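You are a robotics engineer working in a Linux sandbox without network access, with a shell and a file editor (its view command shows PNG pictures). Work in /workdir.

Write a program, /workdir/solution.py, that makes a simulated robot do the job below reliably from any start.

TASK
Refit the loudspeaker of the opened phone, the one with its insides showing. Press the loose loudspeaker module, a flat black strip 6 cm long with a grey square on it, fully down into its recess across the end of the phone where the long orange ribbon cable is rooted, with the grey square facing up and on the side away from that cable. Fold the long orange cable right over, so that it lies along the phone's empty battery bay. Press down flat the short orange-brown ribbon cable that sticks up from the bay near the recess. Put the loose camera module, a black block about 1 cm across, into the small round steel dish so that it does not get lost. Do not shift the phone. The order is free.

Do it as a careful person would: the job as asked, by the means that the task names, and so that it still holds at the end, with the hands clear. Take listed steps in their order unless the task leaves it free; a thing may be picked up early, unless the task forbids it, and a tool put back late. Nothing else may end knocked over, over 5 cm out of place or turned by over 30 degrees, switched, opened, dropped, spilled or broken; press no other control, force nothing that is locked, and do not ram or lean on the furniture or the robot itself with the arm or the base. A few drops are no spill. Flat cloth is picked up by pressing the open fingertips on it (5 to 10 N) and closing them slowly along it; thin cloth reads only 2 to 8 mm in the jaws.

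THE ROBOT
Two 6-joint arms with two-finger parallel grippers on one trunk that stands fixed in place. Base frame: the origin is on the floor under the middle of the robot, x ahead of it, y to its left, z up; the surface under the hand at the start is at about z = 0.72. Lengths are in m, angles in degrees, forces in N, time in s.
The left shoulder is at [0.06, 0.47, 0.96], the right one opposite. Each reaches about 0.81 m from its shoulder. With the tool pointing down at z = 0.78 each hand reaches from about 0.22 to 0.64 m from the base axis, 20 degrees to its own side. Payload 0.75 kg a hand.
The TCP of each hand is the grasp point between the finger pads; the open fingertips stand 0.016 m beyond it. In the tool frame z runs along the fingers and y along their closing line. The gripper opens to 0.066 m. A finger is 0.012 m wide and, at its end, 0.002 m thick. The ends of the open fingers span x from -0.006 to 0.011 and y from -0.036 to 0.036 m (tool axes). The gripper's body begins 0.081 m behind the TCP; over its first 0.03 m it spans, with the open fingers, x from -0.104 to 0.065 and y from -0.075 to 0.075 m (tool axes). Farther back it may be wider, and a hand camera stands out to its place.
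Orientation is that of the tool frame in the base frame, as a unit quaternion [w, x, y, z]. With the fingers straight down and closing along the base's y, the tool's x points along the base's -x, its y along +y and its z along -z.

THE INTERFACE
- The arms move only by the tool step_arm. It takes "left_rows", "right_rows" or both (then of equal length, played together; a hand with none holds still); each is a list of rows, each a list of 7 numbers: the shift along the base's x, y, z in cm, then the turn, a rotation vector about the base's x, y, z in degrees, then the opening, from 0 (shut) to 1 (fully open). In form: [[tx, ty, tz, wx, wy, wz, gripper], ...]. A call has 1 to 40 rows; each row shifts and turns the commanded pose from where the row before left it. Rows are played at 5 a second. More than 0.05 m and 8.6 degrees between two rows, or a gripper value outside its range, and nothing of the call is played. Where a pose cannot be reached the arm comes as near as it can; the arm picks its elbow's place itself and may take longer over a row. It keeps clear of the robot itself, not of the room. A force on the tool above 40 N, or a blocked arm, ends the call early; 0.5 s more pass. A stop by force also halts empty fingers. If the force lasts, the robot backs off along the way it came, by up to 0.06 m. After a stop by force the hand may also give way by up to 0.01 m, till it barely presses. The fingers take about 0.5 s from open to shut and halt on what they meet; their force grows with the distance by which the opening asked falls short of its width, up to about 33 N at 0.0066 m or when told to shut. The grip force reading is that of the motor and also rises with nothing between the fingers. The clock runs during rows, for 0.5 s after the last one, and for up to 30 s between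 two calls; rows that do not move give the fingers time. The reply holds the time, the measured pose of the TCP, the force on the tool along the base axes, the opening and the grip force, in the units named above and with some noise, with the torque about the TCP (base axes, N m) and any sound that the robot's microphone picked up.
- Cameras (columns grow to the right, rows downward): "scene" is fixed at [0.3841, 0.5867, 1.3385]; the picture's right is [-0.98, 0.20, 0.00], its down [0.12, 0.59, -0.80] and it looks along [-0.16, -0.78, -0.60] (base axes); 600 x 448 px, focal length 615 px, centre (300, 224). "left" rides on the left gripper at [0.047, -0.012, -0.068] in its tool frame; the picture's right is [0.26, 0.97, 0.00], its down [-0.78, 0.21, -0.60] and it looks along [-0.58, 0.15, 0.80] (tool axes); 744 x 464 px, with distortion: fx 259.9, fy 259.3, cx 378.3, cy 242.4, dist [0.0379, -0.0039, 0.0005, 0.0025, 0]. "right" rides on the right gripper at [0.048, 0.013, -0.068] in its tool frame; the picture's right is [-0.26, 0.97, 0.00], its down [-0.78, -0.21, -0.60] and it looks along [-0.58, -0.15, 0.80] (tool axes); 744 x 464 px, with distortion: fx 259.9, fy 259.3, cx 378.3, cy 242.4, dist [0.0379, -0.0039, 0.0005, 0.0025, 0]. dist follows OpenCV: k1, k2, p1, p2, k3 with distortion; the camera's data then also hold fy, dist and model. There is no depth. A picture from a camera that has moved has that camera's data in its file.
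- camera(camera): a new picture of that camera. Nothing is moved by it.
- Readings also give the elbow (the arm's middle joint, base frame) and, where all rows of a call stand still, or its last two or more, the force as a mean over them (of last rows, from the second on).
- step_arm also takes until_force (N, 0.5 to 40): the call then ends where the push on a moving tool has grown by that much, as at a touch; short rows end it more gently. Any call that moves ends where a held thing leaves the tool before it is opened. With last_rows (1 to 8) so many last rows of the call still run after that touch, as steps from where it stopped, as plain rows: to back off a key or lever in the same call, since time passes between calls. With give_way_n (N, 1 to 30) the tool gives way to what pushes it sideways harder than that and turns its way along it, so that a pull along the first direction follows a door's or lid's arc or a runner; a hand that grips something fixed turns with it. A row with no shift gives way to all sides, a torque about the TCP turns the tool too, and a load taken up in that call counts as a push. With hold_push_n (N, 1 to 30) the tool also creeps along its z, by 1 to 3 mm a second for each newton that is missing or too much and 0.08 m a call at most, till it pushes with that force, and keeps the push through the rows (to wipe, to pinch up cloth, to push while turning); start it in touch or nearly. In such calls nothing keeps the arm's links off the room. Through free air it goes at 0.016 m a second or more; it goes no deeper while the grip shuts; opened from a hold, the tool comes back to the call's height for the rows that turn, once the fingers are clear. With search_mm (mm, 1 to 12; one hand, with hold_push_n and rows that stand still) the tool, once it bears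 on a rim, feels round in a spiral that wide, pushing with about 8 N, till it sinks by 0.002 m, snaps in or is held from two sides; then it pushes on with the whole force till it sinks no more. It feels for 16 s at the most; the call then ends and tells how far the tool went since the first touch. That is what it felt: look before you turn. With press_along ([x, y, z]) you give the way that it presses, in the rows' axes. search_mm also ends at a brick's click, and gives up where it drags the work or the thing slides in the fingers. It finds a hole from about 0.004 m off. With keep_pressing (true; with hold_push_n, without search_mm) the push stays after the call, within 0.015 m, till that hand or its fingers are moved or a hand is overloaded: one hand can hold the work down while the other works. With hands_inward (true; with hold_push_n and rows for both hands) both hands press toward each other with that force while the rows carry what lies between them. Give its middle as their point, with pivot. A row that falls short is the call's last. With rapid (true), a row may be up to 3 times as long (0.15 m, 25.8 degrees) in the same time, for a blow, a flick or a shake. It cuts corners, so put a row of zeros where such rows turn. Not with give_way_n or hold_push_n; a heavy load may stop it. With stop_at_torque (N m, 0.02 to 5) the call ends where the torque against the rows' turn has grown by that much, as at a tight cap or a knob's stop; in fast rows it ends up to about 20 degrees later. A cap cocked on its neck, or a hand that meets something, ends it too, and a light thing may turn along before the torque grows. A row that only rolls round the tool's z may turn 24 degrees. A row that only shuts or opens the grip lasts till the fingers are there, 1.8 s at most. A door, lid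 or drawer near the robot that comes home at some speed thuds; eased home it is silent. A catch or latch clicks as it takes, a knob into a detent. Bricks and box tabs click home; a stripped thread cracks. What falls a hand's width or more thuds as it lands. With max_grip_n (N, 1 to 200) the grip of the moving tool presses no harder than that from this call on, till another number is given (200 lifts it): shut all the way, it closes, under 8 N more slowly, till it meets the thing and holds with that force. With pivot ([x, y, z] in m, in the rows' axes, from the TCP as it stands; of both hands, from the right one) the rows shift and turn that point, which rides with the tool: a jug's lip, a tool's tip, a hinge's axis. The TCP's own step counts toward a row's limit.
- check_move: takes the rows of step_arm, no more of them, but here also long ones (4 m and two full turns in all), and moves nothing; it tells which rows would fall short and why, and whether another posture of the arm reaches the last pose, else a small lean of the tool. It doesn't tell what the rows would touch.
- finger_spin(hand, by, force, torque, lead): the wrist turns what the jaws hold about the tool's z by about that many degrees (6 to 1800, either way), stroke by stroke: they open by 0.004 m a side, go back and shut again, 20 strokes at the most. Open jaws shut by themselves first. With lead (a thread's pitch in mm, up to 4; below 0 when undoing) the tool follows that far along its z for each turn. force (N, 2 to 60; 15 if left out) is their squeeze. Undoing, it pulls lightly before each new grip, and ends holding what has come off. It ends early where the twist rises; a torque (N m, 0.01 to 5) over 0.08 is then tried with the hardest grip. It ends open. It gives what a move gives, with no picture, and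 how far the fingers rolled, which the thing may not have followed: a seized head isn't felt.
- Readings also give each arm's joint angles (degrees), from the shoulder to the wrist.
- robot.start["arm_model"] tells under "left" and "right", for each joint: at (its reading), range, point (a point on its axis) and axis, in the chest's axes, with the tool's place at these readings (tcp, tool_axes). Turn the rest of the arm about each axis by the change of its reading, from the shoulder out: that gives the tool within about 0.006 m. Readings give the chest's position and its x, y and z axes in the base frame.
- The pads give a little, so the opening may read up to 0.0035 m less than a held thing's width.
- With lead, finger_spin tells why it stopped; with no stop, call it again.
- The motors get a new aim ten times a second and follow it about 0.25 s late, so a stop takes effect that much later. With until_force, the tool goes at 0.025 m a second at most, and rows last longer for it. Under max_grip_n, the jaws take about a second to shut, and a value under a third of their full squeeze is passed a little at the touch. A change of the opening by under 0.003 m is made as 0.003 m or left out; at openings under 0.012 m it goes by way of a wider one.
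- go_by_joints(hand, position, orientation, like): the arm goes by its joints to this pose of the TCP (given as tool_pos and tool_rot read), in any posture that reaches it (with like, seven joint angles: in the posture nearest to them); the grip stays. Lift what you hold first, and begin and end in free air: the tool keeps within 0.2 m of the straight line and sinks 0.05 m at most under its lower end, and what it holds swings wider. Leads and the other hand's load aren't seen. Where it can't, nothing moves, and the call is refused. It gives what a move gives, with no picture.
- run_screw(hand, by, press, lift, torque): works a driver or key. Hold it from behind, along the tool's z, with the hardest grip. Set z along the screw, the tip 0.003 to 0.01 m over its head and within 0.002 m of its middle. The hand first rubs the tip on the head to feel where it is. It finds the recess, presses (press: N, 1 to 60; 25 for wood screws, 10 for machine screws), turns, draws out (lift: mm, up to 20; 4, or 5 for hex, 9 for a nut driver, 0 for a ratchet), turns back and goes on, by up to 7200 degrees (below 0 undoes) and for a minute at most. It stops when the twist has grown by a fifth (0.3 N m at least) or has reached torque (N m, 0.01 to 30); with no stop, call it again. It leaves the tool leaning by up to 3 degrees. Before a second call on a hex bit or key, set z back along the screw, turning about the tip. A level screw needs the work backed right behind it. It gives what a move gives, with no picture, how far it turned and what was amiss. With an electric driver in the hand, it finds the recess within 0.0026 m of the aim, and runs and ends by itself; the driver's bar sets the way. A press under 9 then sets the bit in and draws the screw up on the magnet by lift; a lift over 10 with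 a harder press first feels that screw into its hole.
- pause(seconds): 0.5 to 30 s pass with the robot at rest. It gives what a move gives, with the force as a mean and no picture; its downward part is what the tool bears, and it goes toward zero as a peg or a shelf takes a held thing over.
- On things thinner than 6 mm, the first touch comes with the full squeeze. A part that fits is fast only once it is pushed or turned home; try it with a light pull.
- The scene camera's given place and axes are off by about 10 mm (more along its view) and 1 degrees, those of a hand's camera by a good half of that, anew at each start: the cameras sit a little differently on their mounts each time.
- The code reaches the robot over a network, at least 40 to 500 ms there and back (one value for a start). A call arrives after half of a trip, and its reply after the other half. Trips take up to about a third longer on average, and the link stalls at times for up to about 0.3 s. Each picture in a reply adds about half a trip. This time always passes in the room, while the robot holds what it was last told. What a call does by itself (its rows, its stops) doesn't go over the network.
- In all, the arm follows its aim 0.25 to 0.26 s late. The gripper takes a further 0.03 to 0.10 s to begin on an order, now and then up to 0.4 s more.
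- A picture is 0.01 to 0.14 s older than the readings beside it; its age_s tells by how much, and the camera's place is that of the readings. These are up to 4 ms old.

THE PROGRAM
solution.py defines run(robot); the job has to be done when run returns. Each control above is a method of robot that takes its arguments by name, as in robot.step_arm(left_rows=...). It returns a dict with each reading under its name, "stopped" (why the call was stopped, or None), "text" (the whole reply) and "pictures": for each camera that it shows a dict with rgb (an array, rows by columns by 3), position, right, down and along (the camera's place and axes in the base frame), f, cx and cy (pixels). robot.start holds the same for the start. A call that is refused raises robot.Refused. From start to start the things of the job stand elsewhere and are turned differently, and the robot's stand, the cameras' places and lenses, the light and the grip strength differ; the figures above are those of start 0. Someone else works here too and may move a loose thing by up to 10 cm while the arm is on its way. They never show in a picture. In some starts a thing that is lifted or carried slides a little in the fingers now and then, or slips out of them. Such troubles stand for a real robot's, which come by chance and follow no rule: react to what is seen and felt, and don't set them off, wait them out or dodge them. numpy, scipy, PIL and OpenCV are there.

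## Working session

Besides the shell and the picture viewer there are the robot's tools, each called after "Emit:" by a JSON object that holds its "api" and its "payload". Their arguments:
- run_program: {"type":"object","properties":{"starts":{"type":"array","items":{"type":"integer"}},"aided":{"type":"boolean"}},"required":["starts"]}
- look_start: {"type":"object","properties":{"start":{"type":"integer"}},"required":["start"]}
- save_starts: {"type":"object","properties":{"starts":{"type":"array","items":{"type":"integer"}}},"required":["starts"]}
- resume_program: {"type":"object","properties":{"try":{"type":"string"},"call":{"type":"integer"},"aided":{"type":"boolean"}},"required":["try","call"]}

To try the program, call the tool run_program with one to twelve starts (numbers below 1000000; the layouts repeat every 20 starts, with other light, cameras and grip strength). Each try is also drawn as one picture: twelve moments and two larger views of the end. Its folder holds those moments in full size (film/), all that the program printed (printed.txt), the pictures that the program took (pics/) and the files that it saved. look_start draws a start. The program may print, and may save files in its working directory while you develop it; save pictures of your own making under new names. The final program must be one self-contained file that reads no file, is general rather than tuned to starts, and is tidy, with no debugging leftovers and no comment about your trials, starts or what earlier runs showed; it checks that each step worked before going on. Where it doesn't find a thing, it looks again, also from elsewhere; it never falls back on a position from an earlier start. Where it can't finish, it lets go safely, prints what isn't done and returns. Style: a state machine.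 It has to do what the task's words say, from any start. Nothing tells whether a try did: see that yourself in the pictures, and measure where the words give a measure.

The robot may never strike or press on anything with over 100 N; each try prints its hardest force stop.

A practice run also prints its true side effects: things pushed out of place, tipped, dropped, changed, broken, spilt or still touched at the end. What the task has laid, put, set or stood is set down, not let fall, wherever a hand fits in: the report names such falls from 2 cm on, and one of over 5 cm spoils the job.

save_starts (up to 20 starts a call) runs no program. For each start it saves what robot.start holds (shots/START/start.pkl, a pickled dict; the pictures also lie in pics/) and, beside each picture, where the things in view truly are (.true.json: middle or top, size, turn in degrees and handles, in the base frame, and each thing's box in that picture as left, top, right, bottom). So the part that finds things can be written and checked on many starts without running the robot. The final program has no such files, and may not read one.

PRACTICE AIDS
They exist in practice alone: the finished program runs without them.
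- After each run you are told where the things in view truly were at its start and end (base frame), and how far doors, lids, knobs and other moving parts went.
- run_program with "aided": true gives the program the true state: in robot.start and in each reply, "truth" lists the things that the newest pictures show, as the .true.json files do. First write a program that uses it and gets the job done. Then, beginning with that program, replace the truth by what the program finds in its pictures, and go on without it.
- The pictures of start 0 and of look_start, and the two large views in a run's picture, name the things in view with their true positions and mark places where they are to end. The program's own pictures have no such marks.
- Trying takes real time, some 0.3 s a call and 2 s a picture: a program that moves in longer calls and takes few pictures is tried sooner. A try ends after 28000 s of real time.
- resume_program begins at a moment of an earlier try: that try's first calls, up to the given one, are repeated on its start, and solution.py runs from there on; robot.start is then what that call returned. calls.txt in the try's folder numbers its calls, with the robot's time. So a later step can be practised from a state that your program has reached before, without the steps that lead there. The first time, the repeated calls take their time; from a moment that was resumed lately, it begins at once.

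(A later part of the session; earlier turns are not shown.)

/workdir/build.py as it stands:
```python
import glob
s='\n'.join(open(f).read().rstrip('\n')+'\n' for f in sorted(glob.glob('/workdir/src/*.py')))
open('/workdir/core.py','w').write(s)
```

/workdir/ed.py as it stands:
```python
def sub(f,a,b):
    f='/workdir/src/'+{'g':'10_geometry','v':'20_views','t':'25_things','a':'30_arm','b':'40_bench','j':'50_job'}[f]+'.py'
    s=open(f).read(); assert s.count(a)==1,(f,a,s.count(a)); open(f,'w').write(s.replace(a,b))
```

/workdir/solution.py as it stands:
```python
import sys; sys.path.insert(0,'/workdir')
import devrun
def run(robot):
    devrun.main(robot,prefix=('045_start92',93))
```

```bash
cd /workdir && sed -n 1250,1580p core.py
```

```text
    """

    def __init__(self, robot):
        super().__init__(robot)
        self.troubles = (Failed, robot.Refused, np.linalg.LinAlgError, cv2.error)
        self.parts = {self.survey: "surveying the bench",
                      self.check_long_cable: "folding the long cable over",
                      self.check_short_cable: "pressing the short cable flat",
                      self.check_module: "putting the camera module into the dish",
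                      self.check_speaker: "pressing the loudspeaker into its recess"}
        self.part, self.done, self.attempts = None, set(), collections.Counter()
        self.attempts_before_round = 0
        self.angle = 0.0         # of the cable that was last looked at
        self.lie = IN_PLACE     # of the loudspeaker, in its seat's frame
        self.pressed = False

    def run(self):
        state = self.next_part
        for _ in range(MOST_STEPS):
            try:
                state = state()
            except self.troubles as trouble:
                print(f"{state.__name__}: {trouble}")
                state = self.next_part if isinstance(trouble, Moved) and not self.arm.holding else self.recover
            if state is None:
                break
        left = [name for part, name in self.parts.items() if part not in self.done]
        print("Not done: " + "; ".join(left) if left else "All done.")

    # -- from part to part

    def next_part(self):
        for part in self.parts:
            if part in self.done:
                continue
            if self.attempts[part] < MOST_ATTEMPTS:
                self.part = part
                self.attempts[part] += 1
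                return part
            if part in (self.survey, self.check_long_cable):    # nothing is safe while that cable stands in the way
                return self.finish
        if sum(self.attempts.values()) == self.attempts_before_round:
            return self.finish
        self.attempts_before_round = sum(self.attempts.values())
        self.done &= {self.survey}
        return self.next_part

    def passed(self):
        self.attempts[self.part] -= 1
        self.done.add(self.part)
        return self.next_part

    def recover(self):
        """Set down what is held where it came from, and start afresh from the resting place."""
        arm, source, self.source = self.arm, self.source, None
        if arm:
            arm.set_opening(arm.grip)
            if arm.holding and source:
                self.set_down(source)
            elif arm.holding:
                self.release()
            self.use(None)
            arm.park()
        return self.next_part

    def finish(self):
        self.use(None)

    def survey(self):
        """Look over the bench with both hands, calibrate them on these views, and find the things."""
        self.use(None)
        for arm in self.arms:
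            arm.park()
        shift = np.array([0.002, 0.004, 0.004]) * (self.attempts[self.part] - 1)
        self.views = [view for arm in self.arms for view in self.tour(arm, SURVEY, shift)]
        calibrate(self.arms, self.views)
        self.take_stock()
        return self.passed()

    # -- cables

    def cable_is_flat(self, cable):
        self.look_at_phone()
        views = [self.view]
        for point in PHONE_LOOKOUTS:
            views.append(self.look_from(point))
            self.angle, score = cable.angle(views, self.places[PHONE])
            if score > 0.35:
                return self.angle < FLAT
        raise Failed(f"the {cable.name} is not clear in the pictures")

    def lay_down(self, cable, aside=0):
        """Follow the cable's arc down with the shut fingers, from well behind it and this far beside its middle."""
        distance = 0.8 * cable.length
        angles = np.r_[np.arange(self.angle + 0.5, 6 * MM / distance, -5 * MM / distance), 4 * MM / distance, 0]
        self.stroke([cable.point(distance, angle) + X * aside for angle in angles], 0)

    def check_long_cable(self):
        if self.cable_is_flat(LONG_CABLE):
            return self.passed()
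        return self.lay_long_cable if self.angle < UPRIGHT else self.raise_long_cable

    def raise_long_cable(self):
        """Straddle the overhanging cable and push its end past upright with the inner face of one finger."""
        points = []
        for angle in np.radians(np.arange(150, 55, -8)):
            below_end = 18 * MM * np.clip((angle - 1.2) / 0.4, 0, 1)
            distance = LONG_CABLE.length - 18 * MM + below_end
            points.append(LONG_CABLE.point(distance, angle) - Z * below_end * 0.8 + Y * FULL_OPENING / 2)
        self.stroke(points, FULL_OPENING)
        return self.next_part

    def lay_long_cable(self):
        self.lay_down(LONG_CABLE)
        return self.next_part

    def check_short_cable(self):
        return self.passed() if self.cable_is_flat(SHORT_CABLE) else self.lay_short_cable

    def lay_short_cable(self):
        self.lay_down(SHORT_CABLE, 4 * MM)     # clear of the bay's wall
        return self.next_part

    # -- camera module

    def in_dish(self):
        """The fingertips' poses on the dish's floor, as (cost, pose)."""
        centre = level(self.find(DISH)).t + Z * DISH_FLOOR
        tips = [stance(centre, heading, lean) for heading in np.radians(np.arange(0, 360, 30)) for lean in LEANS]
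        return [(self.hindrance(tip), tip) for tip in tips]

    def module_in_dish(self):
        """Look into the dish, and if need be once more from another side."""
        options = self.in_dish()
        for _ in range(2):
            arm, (floor,) = self.insist(Option(cost, [pose]) for cost, pose in options)
            self.come_over(arm, floor)
            arm.follow([hover(self.confirm(DISH, floor), TABLE + 0.05)], 0.015)
            self.confirm(DISH, floor)
            if dark_spot_in_dish(self.view, level(self.places[DISH])) > (5 * MM) ** 2:
                return True
            options = [(cost + 2 * (pose.R[:, 0] @ floor.R[:, 0]), pose) for cost, pose in options]
        return False

    def check_module(self):
        if self.places.get(MODULE) is None and self.module_in_dish():
            return self.passed()
        if apart(self.find(MODULE), self.find(DISH)) < 0.036:
            self.places[MODULE] = None
            raise Failed("it is not clear whether the camera module is in the dish")
        return self.pick_module

    def drop_options(self, grips):
        """Ways from these grips to the dish; the module should stay about level."""
        for (cost, grasp), (drop_cost, drop) in itertools.product(grips, self.in_dish()):
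            tilt = abs(drop.R[2, 0] - grasp.R[2, 0])
            if tilt < 0.5:
                yield Option(cost + drop_cost / 2 + tilt + 0.05 * abs(wrapped(drop.yaw - grasp.yaw)), [grasp, drop])

    def pick_module(self):
        plan = self.plan_move(MODULE, lambda: self.drop_options(self.grips(MODULE)))
        if plan is None:
            self.bring_closer(MODULE, self.places[DISH])
            return self.next_part
        self.pick(MODULE, plan[0], plan[1][0])
        return self.drop_module

    def drop_module(self):
        for _ in range(3):
            was = self.places[DISH]
            ways = self.drop_options([(0, self.source)])
            arm, (drop,) = self.insist((Option(cost, poses[1:]) for cost, poses in ways), [self.arm])
            arm.follow([raised(drop, CARRY + 5 * MM)], 0.012)
            self.spot(DISH)
            if apart(self.places[DISH], was) < 0.01:
                self.set_down(drop.moved(level(self.places[DISH]).t - level(was).t))
                return self.next_part
        raise Failed("the dish keeps moving")

    # -- loudspeaker

    def seat(self, height=0):
        """The loudspeaker's pose at this height over its place in the phone."""
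        phone = self.places[PHONE]
        return Pose.flat(*(phone @ SEAT)[:2], phone.yaw, phone.t[2] + SEAT[2] + height)

    def recess_is_empty(self):
        """The brass screw posts show on its floor."""
        self.look_at_phone()
        around = np.array([(x, y, 0) for x in (-1, 0, 1) for y in (-1, 0, 1)]) * 0.7 * MM
        posts = self.view.project(self.places[PHONE] @ (SCREW_POSTS[:, None] + around))
        return (sample(self.view.tan, posts).max(1) > 0.25).sum() >= 3

    def check_speaker(self):
        if self.places.get(SPEAKER) is not None:
            return self.pick_speaker
        self.lie = IN_PLACE
        return self.search_phone if self.recess_is_empty() else self.inspect_speaker

    def search_phone(self):
        """Look from several sides whether the loudspeaker has fallen onto the phone; if not, it is on the table."""
        views = [self.look_from(point) for point in (OVER_PHONE, *PHONE_LOOKOUTS)]
        guesses = SPEAKER.search(views, self.seat(2 * MM) @ (0.01, 0.03, 0), (0.1, 0.12), 8)
        fits = [SQUARE.fit(views, SQUARE.fit(views, guess, TILTED, 5 * MM).pose, TILTED) for guess, _ in guesses]
        for pose, _, agreeing in sorted(fits, key=lambda fit: -fit.agreeing):
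            off = self.seat().inv() @ pose @ SQUARE.middle - SQUARE.middle
            plate = np.hypot(*off[:2]) < 5 * MM and off[2] < -0.7 * MM      # a look-alike on the recess's floor
            if agreeing > 0.8 and not plate and has_black_body(views, pose):
                self.lie = self.seat().inv() @ pose
                inside = np.abs(self.lie @ SPEAKER.tops - PHONE_MIDDLE) < PHONE_SIZE / 2 - 1.5 * MM
                return self.inspect_speaker if inside[:, :2].all(1).any() else self.pick_speaker
        return self.pick_speaker

    def inspect_speaker(self):
        """Tell by a close look at its grey square whether it lies level in the recess or has caught on something."""
        above, = self.look_at_phone([SEAT + self.lie.t + Z * 0.022], (1, 3))
        self.arm.go(above, 0.015, 3 * MM, 3 * MM)
        view = self.arm.photograph()
        self.track_phone(view)
        guesses = [(self.seat() @ self.lie).moved(np.array([x, y, 0]) * MM) for x in (0, -4, 4) for y in (0, -4, 4)]
        fits = [SQUARE.fit([view], guess, TILTED, 4 * MM) for guess in guesses]
        pose, _, agreeing = max(fits, key=lambda fit: fit.agreeing)
        if agreeing < 0.85 or not has_black_body([view], pose):
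            if self.lie is IN_PLACE:
                return self.search_phone
            raise Failed("the loudspeaker is not clear in the picture")
        self.lie = self.seat().inv() @ pose
        if np.hypot(*self.lie.R[2, :2]) < LEVEL and (np.abs(self.lie.t) < PLAY).all():
            return self.passed() if self.pressed else self.press_speaker
        self.pressed = False
        return self.regrip_speaker if abs(self.lie.t[0]) > 0.01 or abs(self.lie.t[1]) > 0.018 else self.push_speaker

    def pick_speaker(self):
        """Take it by its ends, so that the fingers hide neither it nor the recess."""
        self.pressed = False
        self.find(PHONE)
        plan = self.plan_move(SPEAKER, lambda: [
            Option(cost, [grasp, self.seat(RELEASE) @ level(self.places[SPEAKER]).inv() @ grasp])
            for cost, grasp in self.grips(SPEAKER, (1, 3), 0.2)])
        if plan is None:
            self.bring_closer(SPEAKER, self.places[PHONE])
            return self.next_part
        self.pick(SPEAKER, plan[0], plan[1][0])
        return self.insert_speaker

    def regrip_speaker(self):
        """Take it by its ends again, with the fingers slanted as it lies on the phone."""
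        place = self.seat() @ self.lie
        grips = [(awkward(lean), stance(Z * 0.8 * MM, side * np.pi / 2, lean)) for side in (1, -1) for lean in LEANS]
        arm, (grasp, _) = self.insist(Option(cost, [place @ grip, self.seat(RELEASE) @ grip]) for cost, grip in grips)
        held = grasp.inv() @ place
        self.come_over(arm, grasp)
        arm.go(grasp @ Pose(t=-Z * 0.025), 0.015, 2 * MM)
        place, _, agreeing = SQUARE.fit([arm.photograph()], place, TILTED)
        if agreeing < 0.85:
            raise Failed("the loudspeaker is not clear in the picture")
        grasp = place @ held.inv()
        arm.go(grasp.moved(place.R[:, 2] * 9 * MM), 0.008, 0.7 * MM)
        if arm.touch_down(grasp, 0) > 2 * MM:
            raise Failed("the fingers met something beside the loudspeaker")
        self.take(SPEAKER, arm.tip.inv() @ place)
        return self.insert_speaker

    def insert_speaker(self):
        """Measure how it sits in the fingers, then steer it over the recess by eye and let go."""
        arm, view = self.arm, self.arm.photograph()
        pose, _, agreeing = SPEAKER.fit([view], arm.tip @ self.held, HELD)
        if agreeing < 0.75:
            raise Failed("the loudspeaker sits askew in the fingers")
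        held, square = arm.tip.inv() @ pose, arm.tip.inv() @ SQUARE.fit([view], pose, SLID).pose
        arm.go(raised(self.seat(), CARRY) @ held.inv(), 0.012, 3 * MM)
        for _ in range(10):
            view = arm.photograph()
            self.track_phone(view)
            pose, _, agreeing = SQUARE.fit([view], arm.tip @ square, SLID, 3 * MM)
            if agreeing < 0.6:
                raise Failed("the loudspeaker has turned in the fingers")
            if np.linalg.norm(pose.t - (arm.tip @ square).t) > 0.5 * MM:
                held, square = arm.tip.inv() @ pose @ square.inv() @ held, arm.tip.inv() @ pose
            miss = (arm.tip @ held).step_to(self.seat(RELEASE))
            if np.hypot(*miss[:2]) < 0.5 * MM and abs(miss[2]) < 2.4 * MM and abs(miss[5]) < 0.012:
                self.release()
                return self.next_part
            arm.go(self.seat(RELEASE) @ held.inv(), 5 * MM, 0.35 * MM, 2 * MM)
        raise Failed("the loudspeaker does not line up with the recess")

    def push_speaker(self):
        """Push its highest side inward by closing one finger against it, just over the wall that it has caught on."""
        side = max((X, -X, Y, -Y), key=lambda side: (self.lie @ (side * SPEAKER_SIZE / 2))[2])
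        edge = self.lie @ (side * SPEAKER_SIZE / 2 + X * np.clip(0.6 * self.lie.yaw * side[1], -0.018, 0.018))
        middle = SEAT + edge + side * (6 * MM - FULL_OPENING / 2)
        middle[2] = (DIVIDER if side[1] > 0 else RIM) + 1.4 * MM
        tip, = self.look_at_phone([middle], (1, 3) if side[0] else (0, 2))
        arm = self.arm
        self.come_over(arm, tip)
        for _ in range(4):
            arm.go(tip.moved(Z * 9 * MM), 0.015, 1 * MM)
            self.track_phone(arm.photograph())
            if abs(arm.touch_down(tip, 0)) < 0.6 * MM:      # any lower, and the finger would push the phone
                finger = (self.seat().inv() @ arm.tip.t) @ side + FULL_OPENING / 2
                travel = finger - np.abs(side) @ SPEAKER_SIZE / 2 + 1 * MM
                arm.set_opening(max(FULL_OPENING - 2 * travel, 0))
                arm.lift_off()
                self.rise()
                return self.next_part
            arm.lift_off()
        raise Failed("the finger does not come to rest at the height of the loudspeaker's edge")

    def press_speaker(self):
        """Press on its middle with the shut fingers."""
        top, = self.look_at_phone([SEAT + Z * SPEAKER_SIZE], range(4))
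        arm = self.arm
        self.come_over(arm, top, 0)
        arm.go(top.moved(Z * 9 * MM), 0.015, 1 * MM)
        arm.touch_down(top)
        arm.press(PRESS_FORCE)
        proud = arm.tip.t[2] - top.t[2]
        arm.lift_off()
        self.rise()
        if abs(proud) > 2.2 * MM:
            raise Failed(f"the loudspeaker's top is {proud / MM:.1f} mm from where it should be")
        self.pressed = True
        return self.next_part


def run(robot):
    Job(robot).run()
```

```bash
cd /workdir && python3 - <<'E'
from ed import sub
sub('j','MOST_STEPS = 250','MOST_STEPS = 500')
E
python3 build.py && cp core.py solution.py && cp core.py sol_047.py && python3 -m pyflakes solution.py 2>&1 | head; python3 -c "import solution; print('ok')"; grep -n "open(\|truth\|pickle" solution.py
```

```text
python3.13: No module named pyflakes
ok
```

Emit:
{"api": "run_program", "payload": {"starts": [96,97,98,99,100,101,102,103,104,105,106,107]}}

```text
start 96: the program ran to its end; ended at 450 s after 211 calls; force stops 0; side effects: none; picture: runs/047_start96/film.png
truly, at the start (base frame, m): old loudspeaker module middle [0.437, 0.0, 0.722], turned -90.0 degrees; phone speaker seat top [0.292, -0.078, 0.722], turned -92.0 degrees; wide orange flat cable middle [0.325, -0.075, 0.742], turned to 60.0 degrees (shut 0.0, open 180.0); short brown flat cable middle [0.271, -0.052, 0.738], turned to 52.0 degrees (shut 0.0, open 100.0); front camera module middle [0.45, -0.117, 0.722], turned -178.0 degrees; steel screw dish middle [0.536, -0.136, 0.728], turned -135.0 degrees; ports drawer middle [0.499, -0.383, 0.839], slid to 0.0 (shut 0.0, open 0.105); brackets drawer middle [0.499, -0.383, 0.788], slid to 0.0 (shut 0.0, open 0.105); small parts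 cabinet middle [0.495, -0.47, 0.798], turned 90.0 degrees; wide cable plug middle [0.339, -0.111, 0.791], turned to -11.0 degrees (shut -25.0, open 1.0); wide cable middle middle [0.332, -0.092, 0.768], turned to -7.1 degrees (shut -25.0, open 1.0); fine tweezer leaf middle [0.285, 0.118, 0.724], turned to 8.2 degrees (shut 0.0, open 8.0); fine tweezers middle [0.293, 0.125, 0.724], turned 1.0 degrees; trays drawer middle [0.499, -0.47, 0.788], slid to 0.0 (shut 0.0, open 0.105); opened phone middle [0.296, -0.017, 0.724], turned -92.0 degrees; perforated tweezer leaf middle [0.291, 0.157, 0.726], turned to 1.7 degrees (shut 0.0, open 2.0)
truly, at the end (base frame, m): old loudspeaker module middle [0.292, -0.078, 0.724], turned -91.0 degrees; phone speaker seat top [0.292, -0.078, 0.722], turned -92.0 degrees; wide orange flat cable middle [0.322, -0.049, 0.727], turned to 180.0 degrees (shut 0.0, open 180.0); short brown flat cable middle [0.271, -0.044, 0.723], turned to -0.0 degrees (shut 0.0, open 100.0); front camera module middle [0.54, -0.137, 0.726], turned -180.0 degrees; steel screw dish middle [0.536, -0.137, 0.728], turned -135.0 degrees; ports drawer middle [0.499, -0.383, 0.839], slid to 0.0 (shut 0.0, open 0.105); brackets drawer middle [0.499, -0.383, 0.788], slid to 0.0 (shut 0.0, open 0.105); small parts cabinet middle [0.495, -0.47, 0.798], turned 90.0 degrees; trays drawer middle [0.499, -0.47, 0.788], slid to 0.0 (shut 0.0, open 0.105); old blue toothbrush middle [0.297, 0.254, 0.727], turned -90.0 degrees; scrap drawer middle [0.499, -0.383, 0.737], slid to 0.0 (shut 0.0, open 0.105); black pry card middle [0.389, 0.233, 0.72], turned -90.0 degrees; old phone battery pull tab middle [0.386, -0.194, 0.722], turned to -9.0 degrees (shut -9.0, open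 180.0); ribbed pry tool middle [0.301, 0.185, 0.724], turned 171.0 degrees; old phone battery middle [0.358, -0.166, 0.722], turned -136.0 degrees
truly, parts that move: wide orange flat cable turns from 0 (shut) to 180 (open) degrees: 60 at the start, 60 to 180 on the way, 180 at the end; short brown flat cable turns from 0 (shut) to 100 (open) degrees: 52 at the start, -0 to 52 on the way, -0 at the end; ports drawer slides from 0 (shut) to 105 (open) mm: 0 at the start, 0 to 0 on the way, 0 at the end; brackets drawer slides from 0 (shut) to 105 (open) mm: 0 at the start, 0 to 0 on the way, 0 at the end; wide cable plug turns from -25 (shut) to 1 (open) degrees: -11 at the start, -11 to -3.3 on the way, -3.3 at the end; wide cable middle turns from -25 (shut) to 1 (open) degrees: -7.1 at the start, -7.1 to 1 on the way, 1 at the end; fine tweezer leaf turns from 0 (shut) to 8 (open) degrees: 8.2 at the start, 8.2 to 8.2 on the way, 8.2 at the end; trays drawer slides from 0 (shut) to 105 (open) mm: 0 at the start, 0 to 0 on the way, 0 at the end
pick_module: the camera module is not where it was
All done.

start 97: the program ran to its end; ended at 440 s after 197 calls; force stops 0; side effects: none; picture: runs/047_start97/film.png
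truly, at the start (base frame, m): old loudspeaker module middle [0.437, 0.05, 0.722], turned -90.0 degrees; phone speaker seat top [0.292, -0.028, 0.722], turned -92.0 degrees; wide orange flat cable middle [0.325, -0.025, 0.742], turned to 60.0 degrees (shut 0.0, open 180.0); short brown flat cable middle [0.271, -0.002, 0.738], turned to 52.0 degrees (shut 0.0, open 100.0); front camera module middle [0.446, 0.028, 0.722], turned 100.0 degrees; steel screw dish middle [0.472, -0.133, 0.728], turned 5.0 degrees; wide cable plug middle [0.339, -0.061, 0.791], turned to -11.0 degrees (shut -25.0, open 1.0); wide cable middle middle [0.332, -0.042, 0.768], turned to -7.1 degrees (shut -25.0, open 1.0); swivel cap middle [0.385, 0.159, 0.728], turned to 0.0 degrees (shut 0.0, open 360.0); blue flux box middle [0.461, 0.244, 0.75], turned -46.0 degrees; precision screwdriver middle [0.338, 0.194, 0.726], turned -37.0 degrees; white pry card middle [0.419, 0.163, 0.72], turned -90.0 degrees; sim eject pin middle [0.367, 0.206, 0.72], turned -90.0 degrees; solder paste box middle [0.428, 0.264, 0.738], turned -115.0 degrees; old phone battery middle [0.358, -0.116, 0.722], turned -136.0 degrees; navy tin lid middle [0.399, 0.283, 0.736], turned -90.0 degrees
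truly, at the end (base frame, m): old loudspeaker module middle [0.293, -0.029, 0.724], turned -92.0 degrees; phone speaker seat top [0.292, -0.029, 0.722], turned -92.0 degrees; wide orange flat cable middle [0.322, 0.0, 0.727], turned to 180.0 degrees (shut 0.0, open 180.0); short brown flat cable middle [0.271, 0.005, 0.723], turned to -0.0 degrees (shut 0.0, open 100.0); front camera module middle [0.474, -0.133, 0.726], turned 149.0 degrees; steel screw dish middle [0.472, -0.133, 0.728], turned 5.0 degrees; screen cleaner spray trigger middle [0.409, 0.475, 0.9], turned to -0.0 degrees (shut 0.0, open 20.0); ports drawer middle [0.499, -0.333, 0.839], slid to 0.0 (shut 0.0, open 0.105); cameras drawer middle [0.499, -0.42, 0.839], slid to 0.0 (shut 0.0, open 0.105); brackets drawer middle [0.499, -0.333, 0.788], slid to 0.0 (shut 0.0, open 0.105); small parts cabinet middle [0.495, -0.42, 0.798], turned 90.0 degrees; screen cleaner spray middle [0.44, 0.475, 0.832], turned 0.0 degrees; trays drawer middle [0.499, -0.42, 0.788], slid to 0.0 (shut 0.0, open 0.105); stickers box middle [0.473, 0.343, 0.754], turned -45.0 degrees; navy tin lid middle [0.399, 0.283, 0.736], turned -90.0 degrees; amber heat tape roll middle [0.433, 0.308, 0.74], turned -90.0 degrees
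truly, parts that move: wide orange flat cable turns from 0 (shut) to 180 (open) degrees: 60 at the start, 60 to 180 on the way, 180 at the end; short brown flat cable turns from 0 (shut) to 100 (open) degrees: 52 at the start, -0 to 52 on the way, -0 at the end; wide cable plug turns from -25 (shut) to 1 (open) degrees: -11 at the start, -11 to -3.3 on the way, -3.3 at the end; wide cable middle turns from -25 (shut) to 1 (open) degrees: -7.1 at the start, -7.1 to 1 on the way, 1 at the end; swivel cap turns from 0 (shut) to 360 (open) degrees: 0 at the start, 0 to 0 on the way, 0 at the end; screen cleaner spray trigger turns from 0 (shut) to 20 (open) degrees: -0 at the start, -0 to -0 on the way, -0 at the end; old phone battery pull tab turns from -9 (shut) to 180 (open) degrees: -9 at the start, -9 to -9 on the way, -9 at the end; ports drawer slides from 0 (shut) to 105 (open) mm: 0 at the start, 0 to 0 on the way, 0 at the end
All done.

start 98: the program ran to its end; ended at 415 s after 213 calls; force stops 0; side effects: none; picture: runs/047_start98/film.png
truly, at the start (base frame, m): old loudspeaker module middle [0.487, 0.1, 0.722], turned -90.0 degrees; phone speaker seat top [0.342, 0.022, 0.722], turned -92.0 degrees; wide orange flat cable middle [0.375, 0.025, 0.742], turned to 60.0 degrees (shut 0.0, open 180.0); short brown flat cable middle [0.321, 0.048, 0.738], turned to 52.0 degrees (shut 0.0, open 100.0); front camera module middle [0.472, -0.075, 0.722], turned 91.0 degrees; steel screw dish middle [0.568, -0.048, 0.728], turned 10.0 degrees; wide cable plug middle [0.389, -0.011, 0.791], turned to -11.0 degrees (shut -25.0, open 1.0); wide cable middle middle [0.382, 0.008, 0.768], turned to -7.1 degrees (shut -25.0, open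 1.0); old phone battery pull tab middle [0.436, -0.094, 0.722], turned to -9.0 degrees (shut -9.0, open 180.0); ports drawer middle [0.549, -0.283, 0.839], slid to 0.0 (shut 0.0, open 0.105); old phone battery middle [0.408, -0.066, 0.722], turned -136.0 degrees; old phone battery lead middle [0.43, -0.015, 0.723], turned to -0.1 degrees (shut -10.0, open 170.0); brackets drawer middle [0.549, -0.283, 0.788], slid to 0.0 (shut 0.0, open 0.105); new phone battery lead middle [0.567, -0.151, 0.723], turned to -0.1 degrees (shut -10.0, open 170.0); cameras drawer middle [0.549, -0.37, 0.839], slid to 0.0 (shut 0.0, open 0.105); scrap drawer middle [0.549, -0.283, 0.737], slid to 0.0 (shut 0.0, open 0.105)
truly, at the end (base frame, m): old loudspeaker module middle [0.343, 0.021, 0.724], turned -91.0 degrees; phone speaker seat top [0.342, 0.022, 0.722], turned -92.0 degrees; wide orange flat cable middle [0.371, 0.051, 0.727], turned to 180.0 degrees (shut 0.0, open 180.0); short brown flat cable middle [0.321, 0.056, 0.723], turned to -0.0 degrees (shut 0.0, open 100.0); front camera module middle [0.575, -0.046, 0.726], turned -151.0 degrees; steel screw dish middle [0.568, -0.048, 0.728], turned 10.0 degrees; ports drawer middle [0.549, -0.283, 0.839], slid to 0.0 (shut 0.0, open 0.105); cameras drawer middle [0.549, -0.37, 0.839], slid to 0.0 (shut 0.0, open 0.105); small parts cabinet middle [0.545, -0.37, 0.798], turned 90.0 degrees; speakers drawer middle [0.549, -0.457, 0.839], slid to 0.0 (shut 0.0, open 0.105); ribbed pry tool middle [0.351, 0.285, 0.724], turned 171.0 degrees; perforated tweezer leaf middle [0.341, 0.257, 0.726], turned to 1.7 degrees (shut 0.0, open 2.0); brackets drawer middle [0.549, -0.283, 0.788], slid to 0.0 (shut 0.0, open 0.105); trays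 drawer middle [0.549, -0.37, 0.788], slid to 0.0 (shut 0.0, open 0.105); perforated tweezers middle [0.333, 0.262, 0.723], turned 147.0 degrees; precision screwdriver middle [0.388, 0.244, 0.726], turned -37.0 degrees
truly, parts that move: wide orange flat cable turns from 0 (shut) to 180 (open) degrees: 60 at the start, 60 to 180 on the way, 180 at the end; short brown flat cable turns from 0 (shut) to 100 (open) degrees: 52 at the start, -0 to 52 on the way, -0 at the end; wide cable plug turns from -25 (shut) to 1 (open) degrees: -11 at the start, -11 to -3.3 on the way, -3.3 at the end; wide cable middle turns from -25 (shut) to 1 (open) degrees: -7.1 at the start, -7.1 to 1 on the way, 1 at the end; old phone battery pull tab turns from -9 (shut) to 180 (open) degrees: -9 at the start, -9 to -9 on the way, -9 at the end; ports drawer slides from 0 (shut) to 105 (open) mm: 0 at the start, 0 to 0 on the way, 0 at the end; old phone battery lead turns from -10 (shut) to 170 (open) degrees: -0.1 at the start, -0.1 to -0.1 on the way, -0.1 at the end; brackets drawer slides from 0 (shut) to 105 (open) mm: 0 at the start, 0 to 0 on the way, 0 at the end
All done.

start 99: the program ran to its end; ended at 544 s after 248 calls; force stops 0; side effects: none; picture: runs/047_start99/film.png
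truly, at the start (base frame, m): old loudspeaker module middle [0.537, -0.05, 0.722], turned -90.0 degrees; phone speaker seat top [0.392, -0.128, 0.722], turned -92.0 degrees; wide orange flat cable middle [0.425, -0.125, 0.742], turned to 60.0 degrees (shut 0.0, open 180.0); short brown flat cable middle [0.371, -0.102, 0.738], turned to 52.0 degrees (shut 0.0, open 100.0); front camera module middle [0.522, -0.015, 0.722], turned -98.0 degrees; steel screw dish middle [0.549, -0.111, 0.728], turned 103.0 degrees; wide cable plug middle [0.439, -0.162, 0.791], turned to -11.0 degrees (shut -25.0, open 1.0); fine tweezer leaf middle [0.385, 0.068, 0.724], turned to 8.2 degrees (shut 0.0, open 8.0); fine tweezers middle [0.393, 0.075, 0.724], turned 1.0 degrees; wide cable middle middle [0.432, -0.142, 0.768], turned to -7.1 degrees (shut -25.0, open 1.0); perforated tweezer leaf middle [0.391, 0.107, 0.726], turned to 1.7 degrees (shut 0.0, open 2.0); perforated tweezers middle [0.383, 0.112, 0.723], turned 147.0 degrees; old phone battery middle [0.458, -0.216, 0.722], turned -136.0 degrees; precision screwdriver middle [0.439, 0.094, 0.726], turned -37.0 degrees; old phone battery pull tab middle [0.486, -0.244, 0.722], turned to -9.0 degrees (shut -9.0, open 180.0); ribbed pry tool middle [0.401, 0.135, 0.724], turned 171.0 degrees
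truly, at the end (base frame, m): old loudspeaker module middle [0.392, -0.128, 0.724], turned -92.0 degrees; phone speaker seat top [0.392, -0.128, 0.722], turned -92.0 degrees; wide orange flat cable middle [0.421, -0.099, 0.727], turned to 180.0 degrees (shut 0.0, open 180.0); short brown flat cable middle [0.371, -0.094, 0.723], turned to -0.0 degrees (shut 0.0, open 100.0); front camera module middle [0.563, -0.199, 0.726], turned -120.0 degrees; steel screw dish middle [0.561, -0.199, 0.728], turned 103.0 degrees; old blue toothbrush middle [0.397, 0.204, 0.727], turned -90.0 degrees; old phone battery middle [0.458, -0.216, 0.722], turned -136.0 degrees; old phone battery pull tab middle [0.486, -0.244, 0.722], turned to -9.0 degrees (shut -9.0, open 180.0); navy tin lid middle [0.499, 0.183, 0.736], turned -90.0 degrees; amber heat tape roll middle [0.533, 0.208, 0.74], turned -90.0 degrees; stickers box middle [0.573, 0.242, 0.754], turned -45.0 degrees; navy tip cleaner tin middle [0.499, 0.183, 0.73], turned -90.0 degrees; black pry card middle [0.489, 0.183, 0.72], turned -90.0 degrees; ribbed pry tool middle [0.401, 0.135, 0.724], turned 171.0 degrees; old phone battery lead middle [0.48, -0.165, 0.723], turned to -0.1 degrees (shut -10.0, open 170.0)
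truly, parts that move: wide orange flat cable turns from 0 (shut) to 180 (open) degrees: 60 at the start, 60 to 180 on the way, 180 at the end; short brown flat cable turns from 0 (shut) to 100 (open) degrees: 52 at the start, -0 to 52 on the way, -0 at the end; wide cable plug turns from -25 (shut) to 1 (open) degrees: -11 at the start, -11 to -3.3 on the way, -3.3 at the end; fine tweezer leaf turns from 0 (shut) to 8 (open) degrees: 8.2 at the start, 8.2 to 8.2 on the way, 8.2 at the end; wide cable middle turns from -25 (shut) to 1 (open) degrees: -7.1 at the start, -7.1 to 1 on the way, 1 at the end; perforated tweezer leaf turns from 0 (shut) to 2 (open) degrees: 1.7 at the start, 1.7 to 1.7 on the way, 1.7 at the end; old phone battery pull tab turns from -9 (shut) to 180 (open) degrees: -9 at the start, -9 to -9 on the way, -9 at the end; screen cleaner spray trigger turns from 0 (shut) to 20 (open) degrees: -0 at the start, -0 to -0 on the way, -0 at the end
drop_module: the dish is not where it was
All done.

start 100: the program ran to its end; ended at 517 s after 226 calls; force stops 0; side effects: none; picture: runs/047_start100/film.png
truly, at the start (base frame, m): old loudspeaker module middle [0.437, 0.05, 0.722], turned -90.0 degrees; phone speaker seat top [0.292, -0.028, 0.722], turned -92.0 degrees; wide orange flat cable middle [0.325, -0.025, 0.742], turned to 60.0 degrees (shut 0.0, open 180.0); short brown flat cable middle [0.271, -0.002, 0.738], turned to 52.0 degrees (shut 0.0, open 100.0); front camera module middle [0.499, 0.002, 0.722], turned -49.0 degrees; steel screw dish middle [0.471, -0.061, 0.728], turned -14.0 degrees; wide cable plug middle [0.339, -0.061, 0.791], turned to -11.0 degrees (shut -25.0, open 1.0); wide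 cable middle middle [0.332, -0.042, 0.768], turned to -7.1 degrees (shut -25.0, open 1.0); swivel cap middle [0.385, 0.158, 0.728], turned to 0.0 degrees (shut 0.0, open 360.0); precision screwdriver middle [0.339, 0.194, 0.726], turned -37.0 degrees; fine tweezer leaf middle [0.285, 0.168, 0.724], turned to 8.2 degrees (shut 0.0, open 8.0); fine tweezers middle [0.293, 0.175, 0.724], turned 1.0 degrees; perforated tweezer leaf middle [0.291, 0.207, 0.726], turned to 1.7 degrees (shut 0.0, open 2.0); opened phone middle [0.296, 0.033, 0.724], turned -92.0 degrees; small steel bracket middle [0.392, 0.07, 0.72], turned -90.0 degrees; perforated tweezers middle [0.283, 0.212, 0.723], turned 147.0 degrees
truly, at the end (base frame, m): old loudspeaker module middle [0.292, -0.028, 0.724], turned -92.0 degrees; phone speaker seat top [0.291, -0.028, 0.722], turned -92.0 degrees; wide orange flat cable middle [0.321, 0.001, 0.727], turned to 180.0 degrees (shut 0.0, open 180.0); short brown flat cable middle [0.271, 0.006, 0.723], turned to -0.0 degrees (shut 0.0, open 100.0); front camera module middle [0.469, -0.059, 0.726], turned -60.0 degrees; steel screw dish middle [0.471, -0.061, 0.728], turned -14.0 degrees; brackets drawer middle [0.499, -0.333, 0.788], slid to 0.0 (shut 0.0, open 0.105); small parts cabinet middle [0.495, -0.42, 0.798], turned 90.0 degrees; navy tin lid middle [0.399, 0.283, 0.736], turned -90.0 degrees; stickers box middle [0.473, 0.342, 0.754], turned -45.0 degrees; amber heat tape roll middle [0.433, 0.308, 0.74], turned -90.0 degrees; wipes box middle [0.502, 0.305, 0.761], turned -47.0 degrees; solder paste box middle [0.428, 0.263, 0.738], turned -115.0 degrees; clear parts tub middle [0.46, 0.298, 0.75], turned -46.0 degrees; blue flux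 box middle [0.461, 0.244, 0.75], turned -46.0 degrees; old blue toothbrush middle [0.297, 0.304, 0.727], turned -90.0 degrees
truly, parts that move: wide orange flat cable turns from 0 (shut) to 180 (open) degrees: 60 at the start, 60 to 180 on the way, 180 at the end; short brown flat cable turns from 0 (shut) to 100 (open) degrees: 52 at the start, -0 to 52 on the way, -0 at the end; wide cable plug turns from -25 (shut) to 1 (open) degrees: -11 at the start, -11 to -3.3 on the way, -3.3 at the end; wide cable middle turns from -25 (shut) to 1 (open) degrees: -7.1 at the start, -7.1 to 1 on the way, 1 at the end; swivel cap turns from 0 (shut) to 360 (open) degrees: 0 at the start, 0 to 0 on the way, 0 at the end; fine tweezer leaf turns from 0 (shut) to 8 (open) degrees: 8.2 at the start, 8.2 to 8.2 on the way, 8.2 at the end; perforated tweezer leaf turns from 0 (shut) to 2 (open) degrees: 1.7 at the start, 1.7 to 1.7 on the way, 1.7 at the end; screen cleaner spray trigger turns from 0 (shut) to 20 (open) degrees: -0 at the start, -0 to -0 on the way, -0 at the end
All done.

start 101: the program ran to its end; ended at 453 s after 208 calls; force stops 0; side effects: none; picture: runs/047_start101/film.png
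truly, at the start (base frame, m): old loudspeaker module middle [0.487, 0.05, 0.722], turned -90.0 degrees; phone speaker seat top [0.342, -0.028, 0.722], turned -92.0 degrees; wide orange flat cable middle [0.375, -0.025, 0.742], turned to 60.0 degrees (shut 0.0, open 180.0); short brown flat cable middle [0.321, -0.002, 0.738], turned to 52.0 degrees (shut 0.0, open 100.0); front camera module middle [0.427, 0.03, 0.722], turned -126.0 degrees; steel screw dish middle [0.546, -0.02, 0.728], turned 23.0 degrees; swivel cap middle [0.435, 0.158, 0.728], turned to 0.0 degrees (shut 0.0, open 360.0); precision screwdriver middle [0.389, 0.194, 0.726], turned -37.0 degrees; wide cable plug middle [0.389, -0.062, 0.791], turned to -11.0 degrees (shut -25.0, open 1.0); fine tweezer leaf middle [0.335, 0.168, 0.724], turned to 8.2 degrees (shut 0.0, open 8.0); fine tweezers middle [0.343, 0.175, 0.724], turned 1.0 degrees; small steel bracket middle [0.442, 0.07, 0.72], turned -90.0 degrees; white pry card middle [0.469, 0.163, 0.72], turned -90.0 degrees; sim eject pin middle [0.417, 0.206, 0.72], turned -90.0 degrees; perforated tweezer leaf middle [0.341, 0.207, 0.726], turned to 1.7 degrees (shut 0.0, open 2.0); wide cable middle middle [0.382, -0.042, 0.768], turned to -7.1 degrees (shut -25.0, open 1.0)
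truly, at the end (base frame, m): old loudspeaker module middle [0.343, -0.029, 0.724], turned -92.0 degrees; phone speaker seat top [0.342, -0.028, 0.722], turned -92.0 degrees; wide orange flat cable middle [0.371, 0.001, 0.727], turned to 180.0 degrees (shut 0.0, open 180.0); short brown flat cable middle [0.321, 0.006, 0.723], turned to -0.0 degrees (shut 0.0, open 100.0); front camera module middle [0.547, -0.019, 0.726], turned -150.0 degrees; steel screw dish middle [0.546, -0.02, 0.728], turned 23.0 degrees; small parts cabinet middle [0.545, -0.42, 0.798], turned 90.0 degrees; old blue toothbrush middle [0.347, 0.304, 0.727], turned -90.0 degrees; navy tin lid middle [0.449, 0.283, 0.736], turned -90.0 degrees; amber heat tape roll middle [0.483, 0.308, 0.74], turned -90.0 degrees; ribbed pry tool middle [0.351, 0.235, 0.724], turned 171.0 degrees; solder paste box middle [0.478, 0.263, 0.738], turned -115.0 degrees; stickers box middle [0.523, 0.342, 0.754], turned -45.0 degrees; black pry card middle [0.439, 0.283, 0.72], turned -90.0 degrees; clear parts tub middle [0.51, 0.298, 0.75], turned -46.0 degrees; perforated tweezer leaf middle [0.341, 0.207, 0.726], turned to 1.7 degrees (shut 0.0, open 2.0)
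truly, parts that move: wide orange flat cable turns from 0 (shut) to 180 (open) degrees: 60 at the start, 60 to 180 on the way, 180 at the end; short brown flat cable turns from 0 (shut) to 100 (open) degrees: 52 at the start, -0 to 52 on the way, -0 at the end; swivel cap turns from 0 (shut) to 360 (open) degrees: 0 at the start, 0 to 0 on the way, 0 at the end; wide cable plug turns from -25 (shut) to 1 (open) degrees: -11 at the start, -11 to -3.3 on the way, -3.3 at the end; fine tweezer leaf turns from 0 (shut) to 8 (open) degrees: 8.2 at the start, 8.2 to 8.2 on the way, 8.2 at the end; perforated tweezer leaf turns from 0 (shut) to 2 (open) degrees: 1.7 at the start, 1.7 to 1.7 on the way, 1.7 at the end; wide cable middle turns from -25 (shut) to 1 (open) degrees: -7.1 at the start, -7.1 to 1 on the way, 1 at the end; screen cleaner spray trigger turns from 0 (shut) to 20 (open) degrees: -0 at the start, -0 to -0 on the way, -0 at the end
All done.

start 102: the program ran to its end; ended at 409 s after 204 calls; force stops 0; side effects: none; picture: runs/047_start102/film.png
truly, at the start (base frame, m): old loudspeaker module middle [0.537, 0.1, 0.722], turned -90.0 degrees; phone speaker seat top [0.392, 0.022, 0.722], turned -92.0 degrees; wide orange flat cable middle [0.425, 0.025, 0.742], turned to 60.0 degrees (shut 0.0, open 180.0); short brown flat cable middle [0.371, 0.048, 0.738], turned to 52.0 degrees (shut 0.0, open 100.0); front camera module middle [0.556, 0.136, 0.722], turned 135.0 degrees; steel screw dish middle [0.544, -0.03, 0.728], turned 0.0 degrees; wide cable plug middle [0.439, -0.012, 0.791], turned to -11.0 degrees (shut -25.0, open 1.0); wide cable middle middle [0.432, 0.008, 0.768], turned to -7.1 degrees (shut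 -25.0, open 1.0); old phone battery middle [0.458, -0.066, 0.722], turned -136.0 degrees; old phone battery pull tab middle [0.486, -0.094, 0.722], turned to -9.0 degrees (shut -9.0, open 180.0); fine tweezers middle [0.393, 0.225, 0.724], turned 1.0 degrees; fine tweezer leaf middle [0.385, 0.218, 0.724], turned to 8.2 degrees (shut 0.0, open 8.0); perforated tweezer leaf middle [0.391, 0.257, 0.726], turned to 1.7 degrees (shut 0.0, open 2.0); perforated tweezers middle [0.383, 0.262, 0.723], turned 147.0 degrees; old phone battery lead middle [0.48, -0.015, 0.723], turned to -0.1 degrees (shut -10.0, open 170.0); ribbed pry tool middle [0.401, 0.285, 0.724], turned 171.0 degrees
truly, at the end (base frame, m): old loudspeaker module middle [0.392, 0.022, 0.724], turned -92.0 degrees; phone speaker seat top [0.392, 0.022, 0.722], turned -92.0 degrees; wide orange flat cable middle [0.421, 0.051, 0.727], turned to 180.0 degrees (shut 0.0, open 180.0); short brown flat cable middle [0.371, 0.056, 0.723], turned to -0.0 degrees (shut 0.0, open 100.0); front camera module middle [0.551, -0.036, 0.726], turned 157.0 degrees; steel screw dish middle [0.544, -0.03, 0.728], turned 0.0 degrees; old blue toothbrush middle [0.397, 0.354, 0.727], turned -90.0 degrees; ribbed pry tool middle [0.401, 0.285, 0.724], turned 171.0 degrees; perforated tweezer leaf middle [0.391, 0.257, 0.726], turned to 1.7 degrees (shut 0.0, open 2.0); perforated tweezers middle [0.383, 0.262, 0.723], turned 147.0 degrees; fine tweezers middle [0.393, 0.225, 0.724], turned 1.0 degrees; navy tin lid middle [0.499, 0.333, 0.736], turned -90.0 degrees; fine tweezer leaf middle [0.385, 0.218, 0.724], turned to 8.2 degrees (shut 0.0, open 8.0); precision screwdriver middle [0.439, 0.244, 0.726], turned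 -37.0 degrees; small parts cabinet middle [0.595, -0.37, 0.798], turned 90.0 degrees; sim eject pin middle [0.467, 0.256, 0.72], turned -90.0 degrees
truly, parts that move: wide orange flat cable turns from 0 (shut) to 180 (open) degrees: 60 at the start, 60 to 180 on the way, 180 at the end; short brown flat cable turns from 0 (shut) to 100 (open) degrees: 52 at the start, -0 to 52 on the way, -0 at the end; wide cable plug turns from -25 (shut) to 1 (open) degrees: -11 at the start, -11 to -3.3 on the way, -3.3 at the end; wide cable middle turns from -25 (shut) to 1 (open) degrees: -7.1 at the start, -7.1 to 1 on the way, 1 at the end; old phone battery pull tab turns from -9 (shut) to 180 (open) degrees: -9 at the start, -9 to -9 on the way, -9 at the end; fine tweezer leaf turns from 0 (shut) to 8 (open) degrees: 8.2 at the start, 8.2 to 8.2 on the way, 8.2 at the end; perforated tweezer leaf turns from 0 (shut) to 2 (open) degrees: 1.7 at the start, 1.7 to 1.7 on the way, 1.7 at the end; old phone battery lead turns from -10 (shut) to 170 (open) degrees: -0.1 at the start, -0.1 to -0.1 on the way, -0.1 at the end
All done.

start 103: the program ran to its end; ended at 414 s after 182 calls; force stops 0; side effects: none; picture: runs/047_start103/film.png
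truly, at the start (base frame, m): old loudspeaker module middle [0.487, -0.05, 0.722], turned -90.0 degrees; phone speaker seat top [0.342, -0.128, 0.722], turned -92.0 degrees; wide orange flat cable middle [0.375, -0.125, 0.742], turned to 60.0 degrees (shut 0.0, open 180.0); short brown flat cable middle [0.321, -0.102, 0.738], turned to 52.0 degrees (shut 0.0, open 100.0); front camera module middle [0.532, -0.003, 0.722], turned -30.0 degrees; steel screw dish middle [0.523, -0.245, 0.728], turned -177.0 degrees; ports drawer middle [0.549, -0.433, 0.839], slid to 0.0 (shut 0.0, open 0.105); brackets drawer middle [0.549, -0.433, 0.788], slid to 0.0 (shut 0.0, open 0.105); small parts cabinet middle [0.545, -0.52, 0.798], turned 90.0 degrees; wide cable plug middle [0.389, -0.162, 0.791], turned to -11.0 degrees (shut -25.0, open 1.0); old phone battery pull tab middle [0.436, -0.244, 0.722], turned to -9.0 degrees (shut -9.0, open 180.0); scrap drawer middle [0.549, -0.433, 0.737], slid to 0.0 (shut 0.0, open 0.105); old phone battery middle [0.408, -0.216, 0.722], turned -136.0 degrees; wide cable middle middle [0.382, -0.142, 0.768], turned to -7.1 degrees (shut -25.0, open 1.0); new phone battery lead middle [0.567, -0.301, 0.723], turned to -0.1 degrees (shut -10.0, open 170.0); fine tweezer leaf middle [0.335, 0.068, 0.724], turned to 8.2 degrees (shut 0.0, open 8.0)
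truly, at the end (base frame, m): old loudspeaker module middle [0.343, -0.129, 0.724], turned -91.0 degrees; phone speaker seat top [0.342, -0.128, 0.722], turned -92.0 degrees; wide orange flat cable middle [0.371, -0.099, 0.727], turned to 180.0 degrees (shut 0.0, open 180.0); short brown flat cable middle [0.321, -0.094, 0.723], turned to -0.0 degrees (shut 0.0, open 100.0); front camera module middle [0.52, -0.245, 0.726], turned 59.0 degrees; steel screw dish middle [0.524, -0.245, 0.728], turned -177.0 degrees; ports drawer middle [0.549, -0.433, 0.839], slid to 0.0 (shut 0.0, open 0.105); old phone battery pull tab middle [0.436, -0.244, 0.722], turned to -9.0 degrees (shut -9.0, open 180.0); old blue toothbrush middle [0.347, 0.204, 0.727], turned -90.0 degrees; brackets drawer middle [0.549, -0.433, 0.788], slid to 0.0 (shut 0.0, open 0.105); old phone battery middle [0.408, -0.216, 0.722], turned -136.0 degrees; stickers box middle [0.523, 0.242, 0.754], turned -45.0 degrees; amber heat tape roll middle [0.483, 0.208, 0.74], turned -90.0 degrees; clear parts tub middle [0.51, 0.198, 0.75], turned -46.0 degrees; black pry card middle [0.439, 0.183, 0.72], turned -90.0 degrees; wipes box middle [0.552, 0.205, 0.761], turned -47.0 degrees
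truly, parts that move: wide orange flat cable turns from 0 (shut) to 180 (open) degrees: 60 at the start, 60 to 180 on the way, 180 at the end; short brown flat cable turns from 0 (shut) to 100 (open) degrees: 52 at the start, -0 to 52 on the way, -0 at the end; ports drawer slides from 0 (shut) to 105 (open) mm: 0 at the start, 0 to 0 on the way, 0 at the end; brackets drawer slides from 0 (shut) to 105 (open) mm: 0 at the start, 0 to 0 on the way, 0 at the end; wide cable plug turns from -25 (shut) to 1 (open) degrees: -11 at the start, -11 to -3.3 on the way, -3.3 at the end; old phone battery pull tab turns from -9 (shut) to 180 (open) degrees: -9 at the start, -9 to -9 on the way, -9 at the end; scrap drawer slides from 0 (shut) to 105 (open) mm: 0 at the start, 0 to 0 on the way, 0 at the end; wide cable middle turns from -25 (shut) to 1 (open) degrees: -7.1 at the start, -7.1 to 1 on the way, 1 at the end
All done.

start 104: the program ran to its end; ended at 445 s after 186 calls; force stops 0; side effects: none; picture: runs/047_start104/film.png
truly, at the start (base frame, m): old loudspeaker module middle [0.437, 0.15, 0.722], turned -90.0 degrees; phone speaker seat top [0.292, 0.072, 0.722], turned -92.0 degrees; wide orange flat cable middle [0.325, 0.075, 0.742], turned to 60.0 degrees (shut 0.0, open 180.0); short brown flat cable middle [0.271, 0.098, 0.738], turned to 52.0 degrees (shut 0.0, open 100.0); front camera module middle [0.432, 0.029, 0.722], turned -114.0 degrees; steel screw dish middle [0.505, 0.014, 0.728], turned 37.0 degrees; wide cable plug middle [0.339, 0.039, 0.791], turned to -11.0 degrees (shut -25.0, open 1.0); ports drawer middle [0.499, -0.233, 0.839], slid to 0.0 (shut 0.0, open 0.105); wide cable middle middle [0.332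, 0.058, 0.768], turned to -7.1 degrees (shut -25.0, open 1.0); blue flux box middle [0.461, 0.344, 0.75], turned -46.0 degrees; old phone battery pull tab middle [0.386, -0.044, 0.722], turned to -9.0 degrees (shut -9.0, open 180.0); old phone battery middle [0.358, -0.016, 0.722], turned -136.0 degrees; solder paste box middle [0.428, 0.364, 0.738], turned -115.0 degrees; navy tin lid middle [0.399, 0.383, 0.736], turned -90.0 degrees; wipes box middle [0.502, 0.405, 0.761], turned -47.0 degrees; swivel cap middle [0.385, 0.259, 0.728], turned to 0.0 degrees (shut 0.0, open 360.0)
truly, at the end (base frame, m): old loudspeaker module middle [0.293, 0.07, 0.724], turned -91.0 degrees; phone speaker seat top [0.292, 0.072, 0.722], turned -92.0 degrees; wide orange flat cable middle [0.321, 0.101, 0.727], turned to 180.0 degrees (shut 0.0, open 180.0); short brown flat cable middle [0.271, 0.106, 0.723], turned to -0.0 degrees (shut 0.0, open 100.0); front camera module middle [0.504, 0.013, 0.726], turned -62.0 degrees; steel screw dish middle [0.505, 0.014, 0.728], turned 37.0 degrees; ports drawer middle [0.499, -0.233, 0.839], slid to 0.0 (shut 0.0, open 0.105); small parts cabinet middle [0.495, -0.32, 0.798], turned 90.0 degrees; brackets drawer middle [0.499, -0.233, 0.788], slid to 0.0 (shut 0.0, open 0.105); blue flux box middle [0.461, 0.344, 0.75], turned -46.0 degrees; navy tin lid middle [0.399, 0.383, 0.736], turned -90.0 degrees; solder paste box middle [0.428, 0.364, 0.738], turned -115.0 degrees; precision screwdriver middle [0.338, 0.294, 0.726], turned -37.0 degrees; swivel cap middle [0.385, 0.259, 0.728], turned to 0.0 degrees (shut 0.0, open 360.0); sim eject pin middle [0.367, 0.306, 0.72], turned -90.0 degrees; ribbed pry tool middle [0.301, 0.335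, 0.724], turned 171.0 degrees
truly, parts that move: wide orange flat cable turns from 0 (shut) to 180 (open) degrees: 60 at the start, 60 to 180 on the way, 180 at the end; short brown flat cable turns from 0 (shut) to 100 (open) degrees: 52 at the start, -0 to 52 on the way, -0 at the end; wide cable plug turns from -25 (shut) to 1 (open) degrees: -11 at the start, -11 to -3.3 on the way, -3.3 at the end; ports drawer slides from 0 (shut) to 105 (open) mm: 0 at the start, 0 to 0 on the way, 0 at the end; wide cable middle turns from -25 (shut) to 1 (open) degrees: -7.1 at the start, -7.1 to 1 on the way, 1 at the end; old phone battery pull tab turns from -9 (shut) to 180 (open) degrees: -9 at the start, -9 to -9 on the way, -9 at the end; swivel cap turns from 0 (shut) to 360 (open) degrees: 0 at the start, 0 to 0 on the way, 0 at the end; screen cleaner spray trigger turns from 0 (shut) to 20 (open) degrees: -0 at the start, -0 to -0 on the way, -0 at the end
pick_speaker: the loudspeaker has been moved
All done.

start 105: the program ran to its end; ended at 514 s after 232 calls; force stops 0; side effects: none; picture: runs/047_start105/film.png
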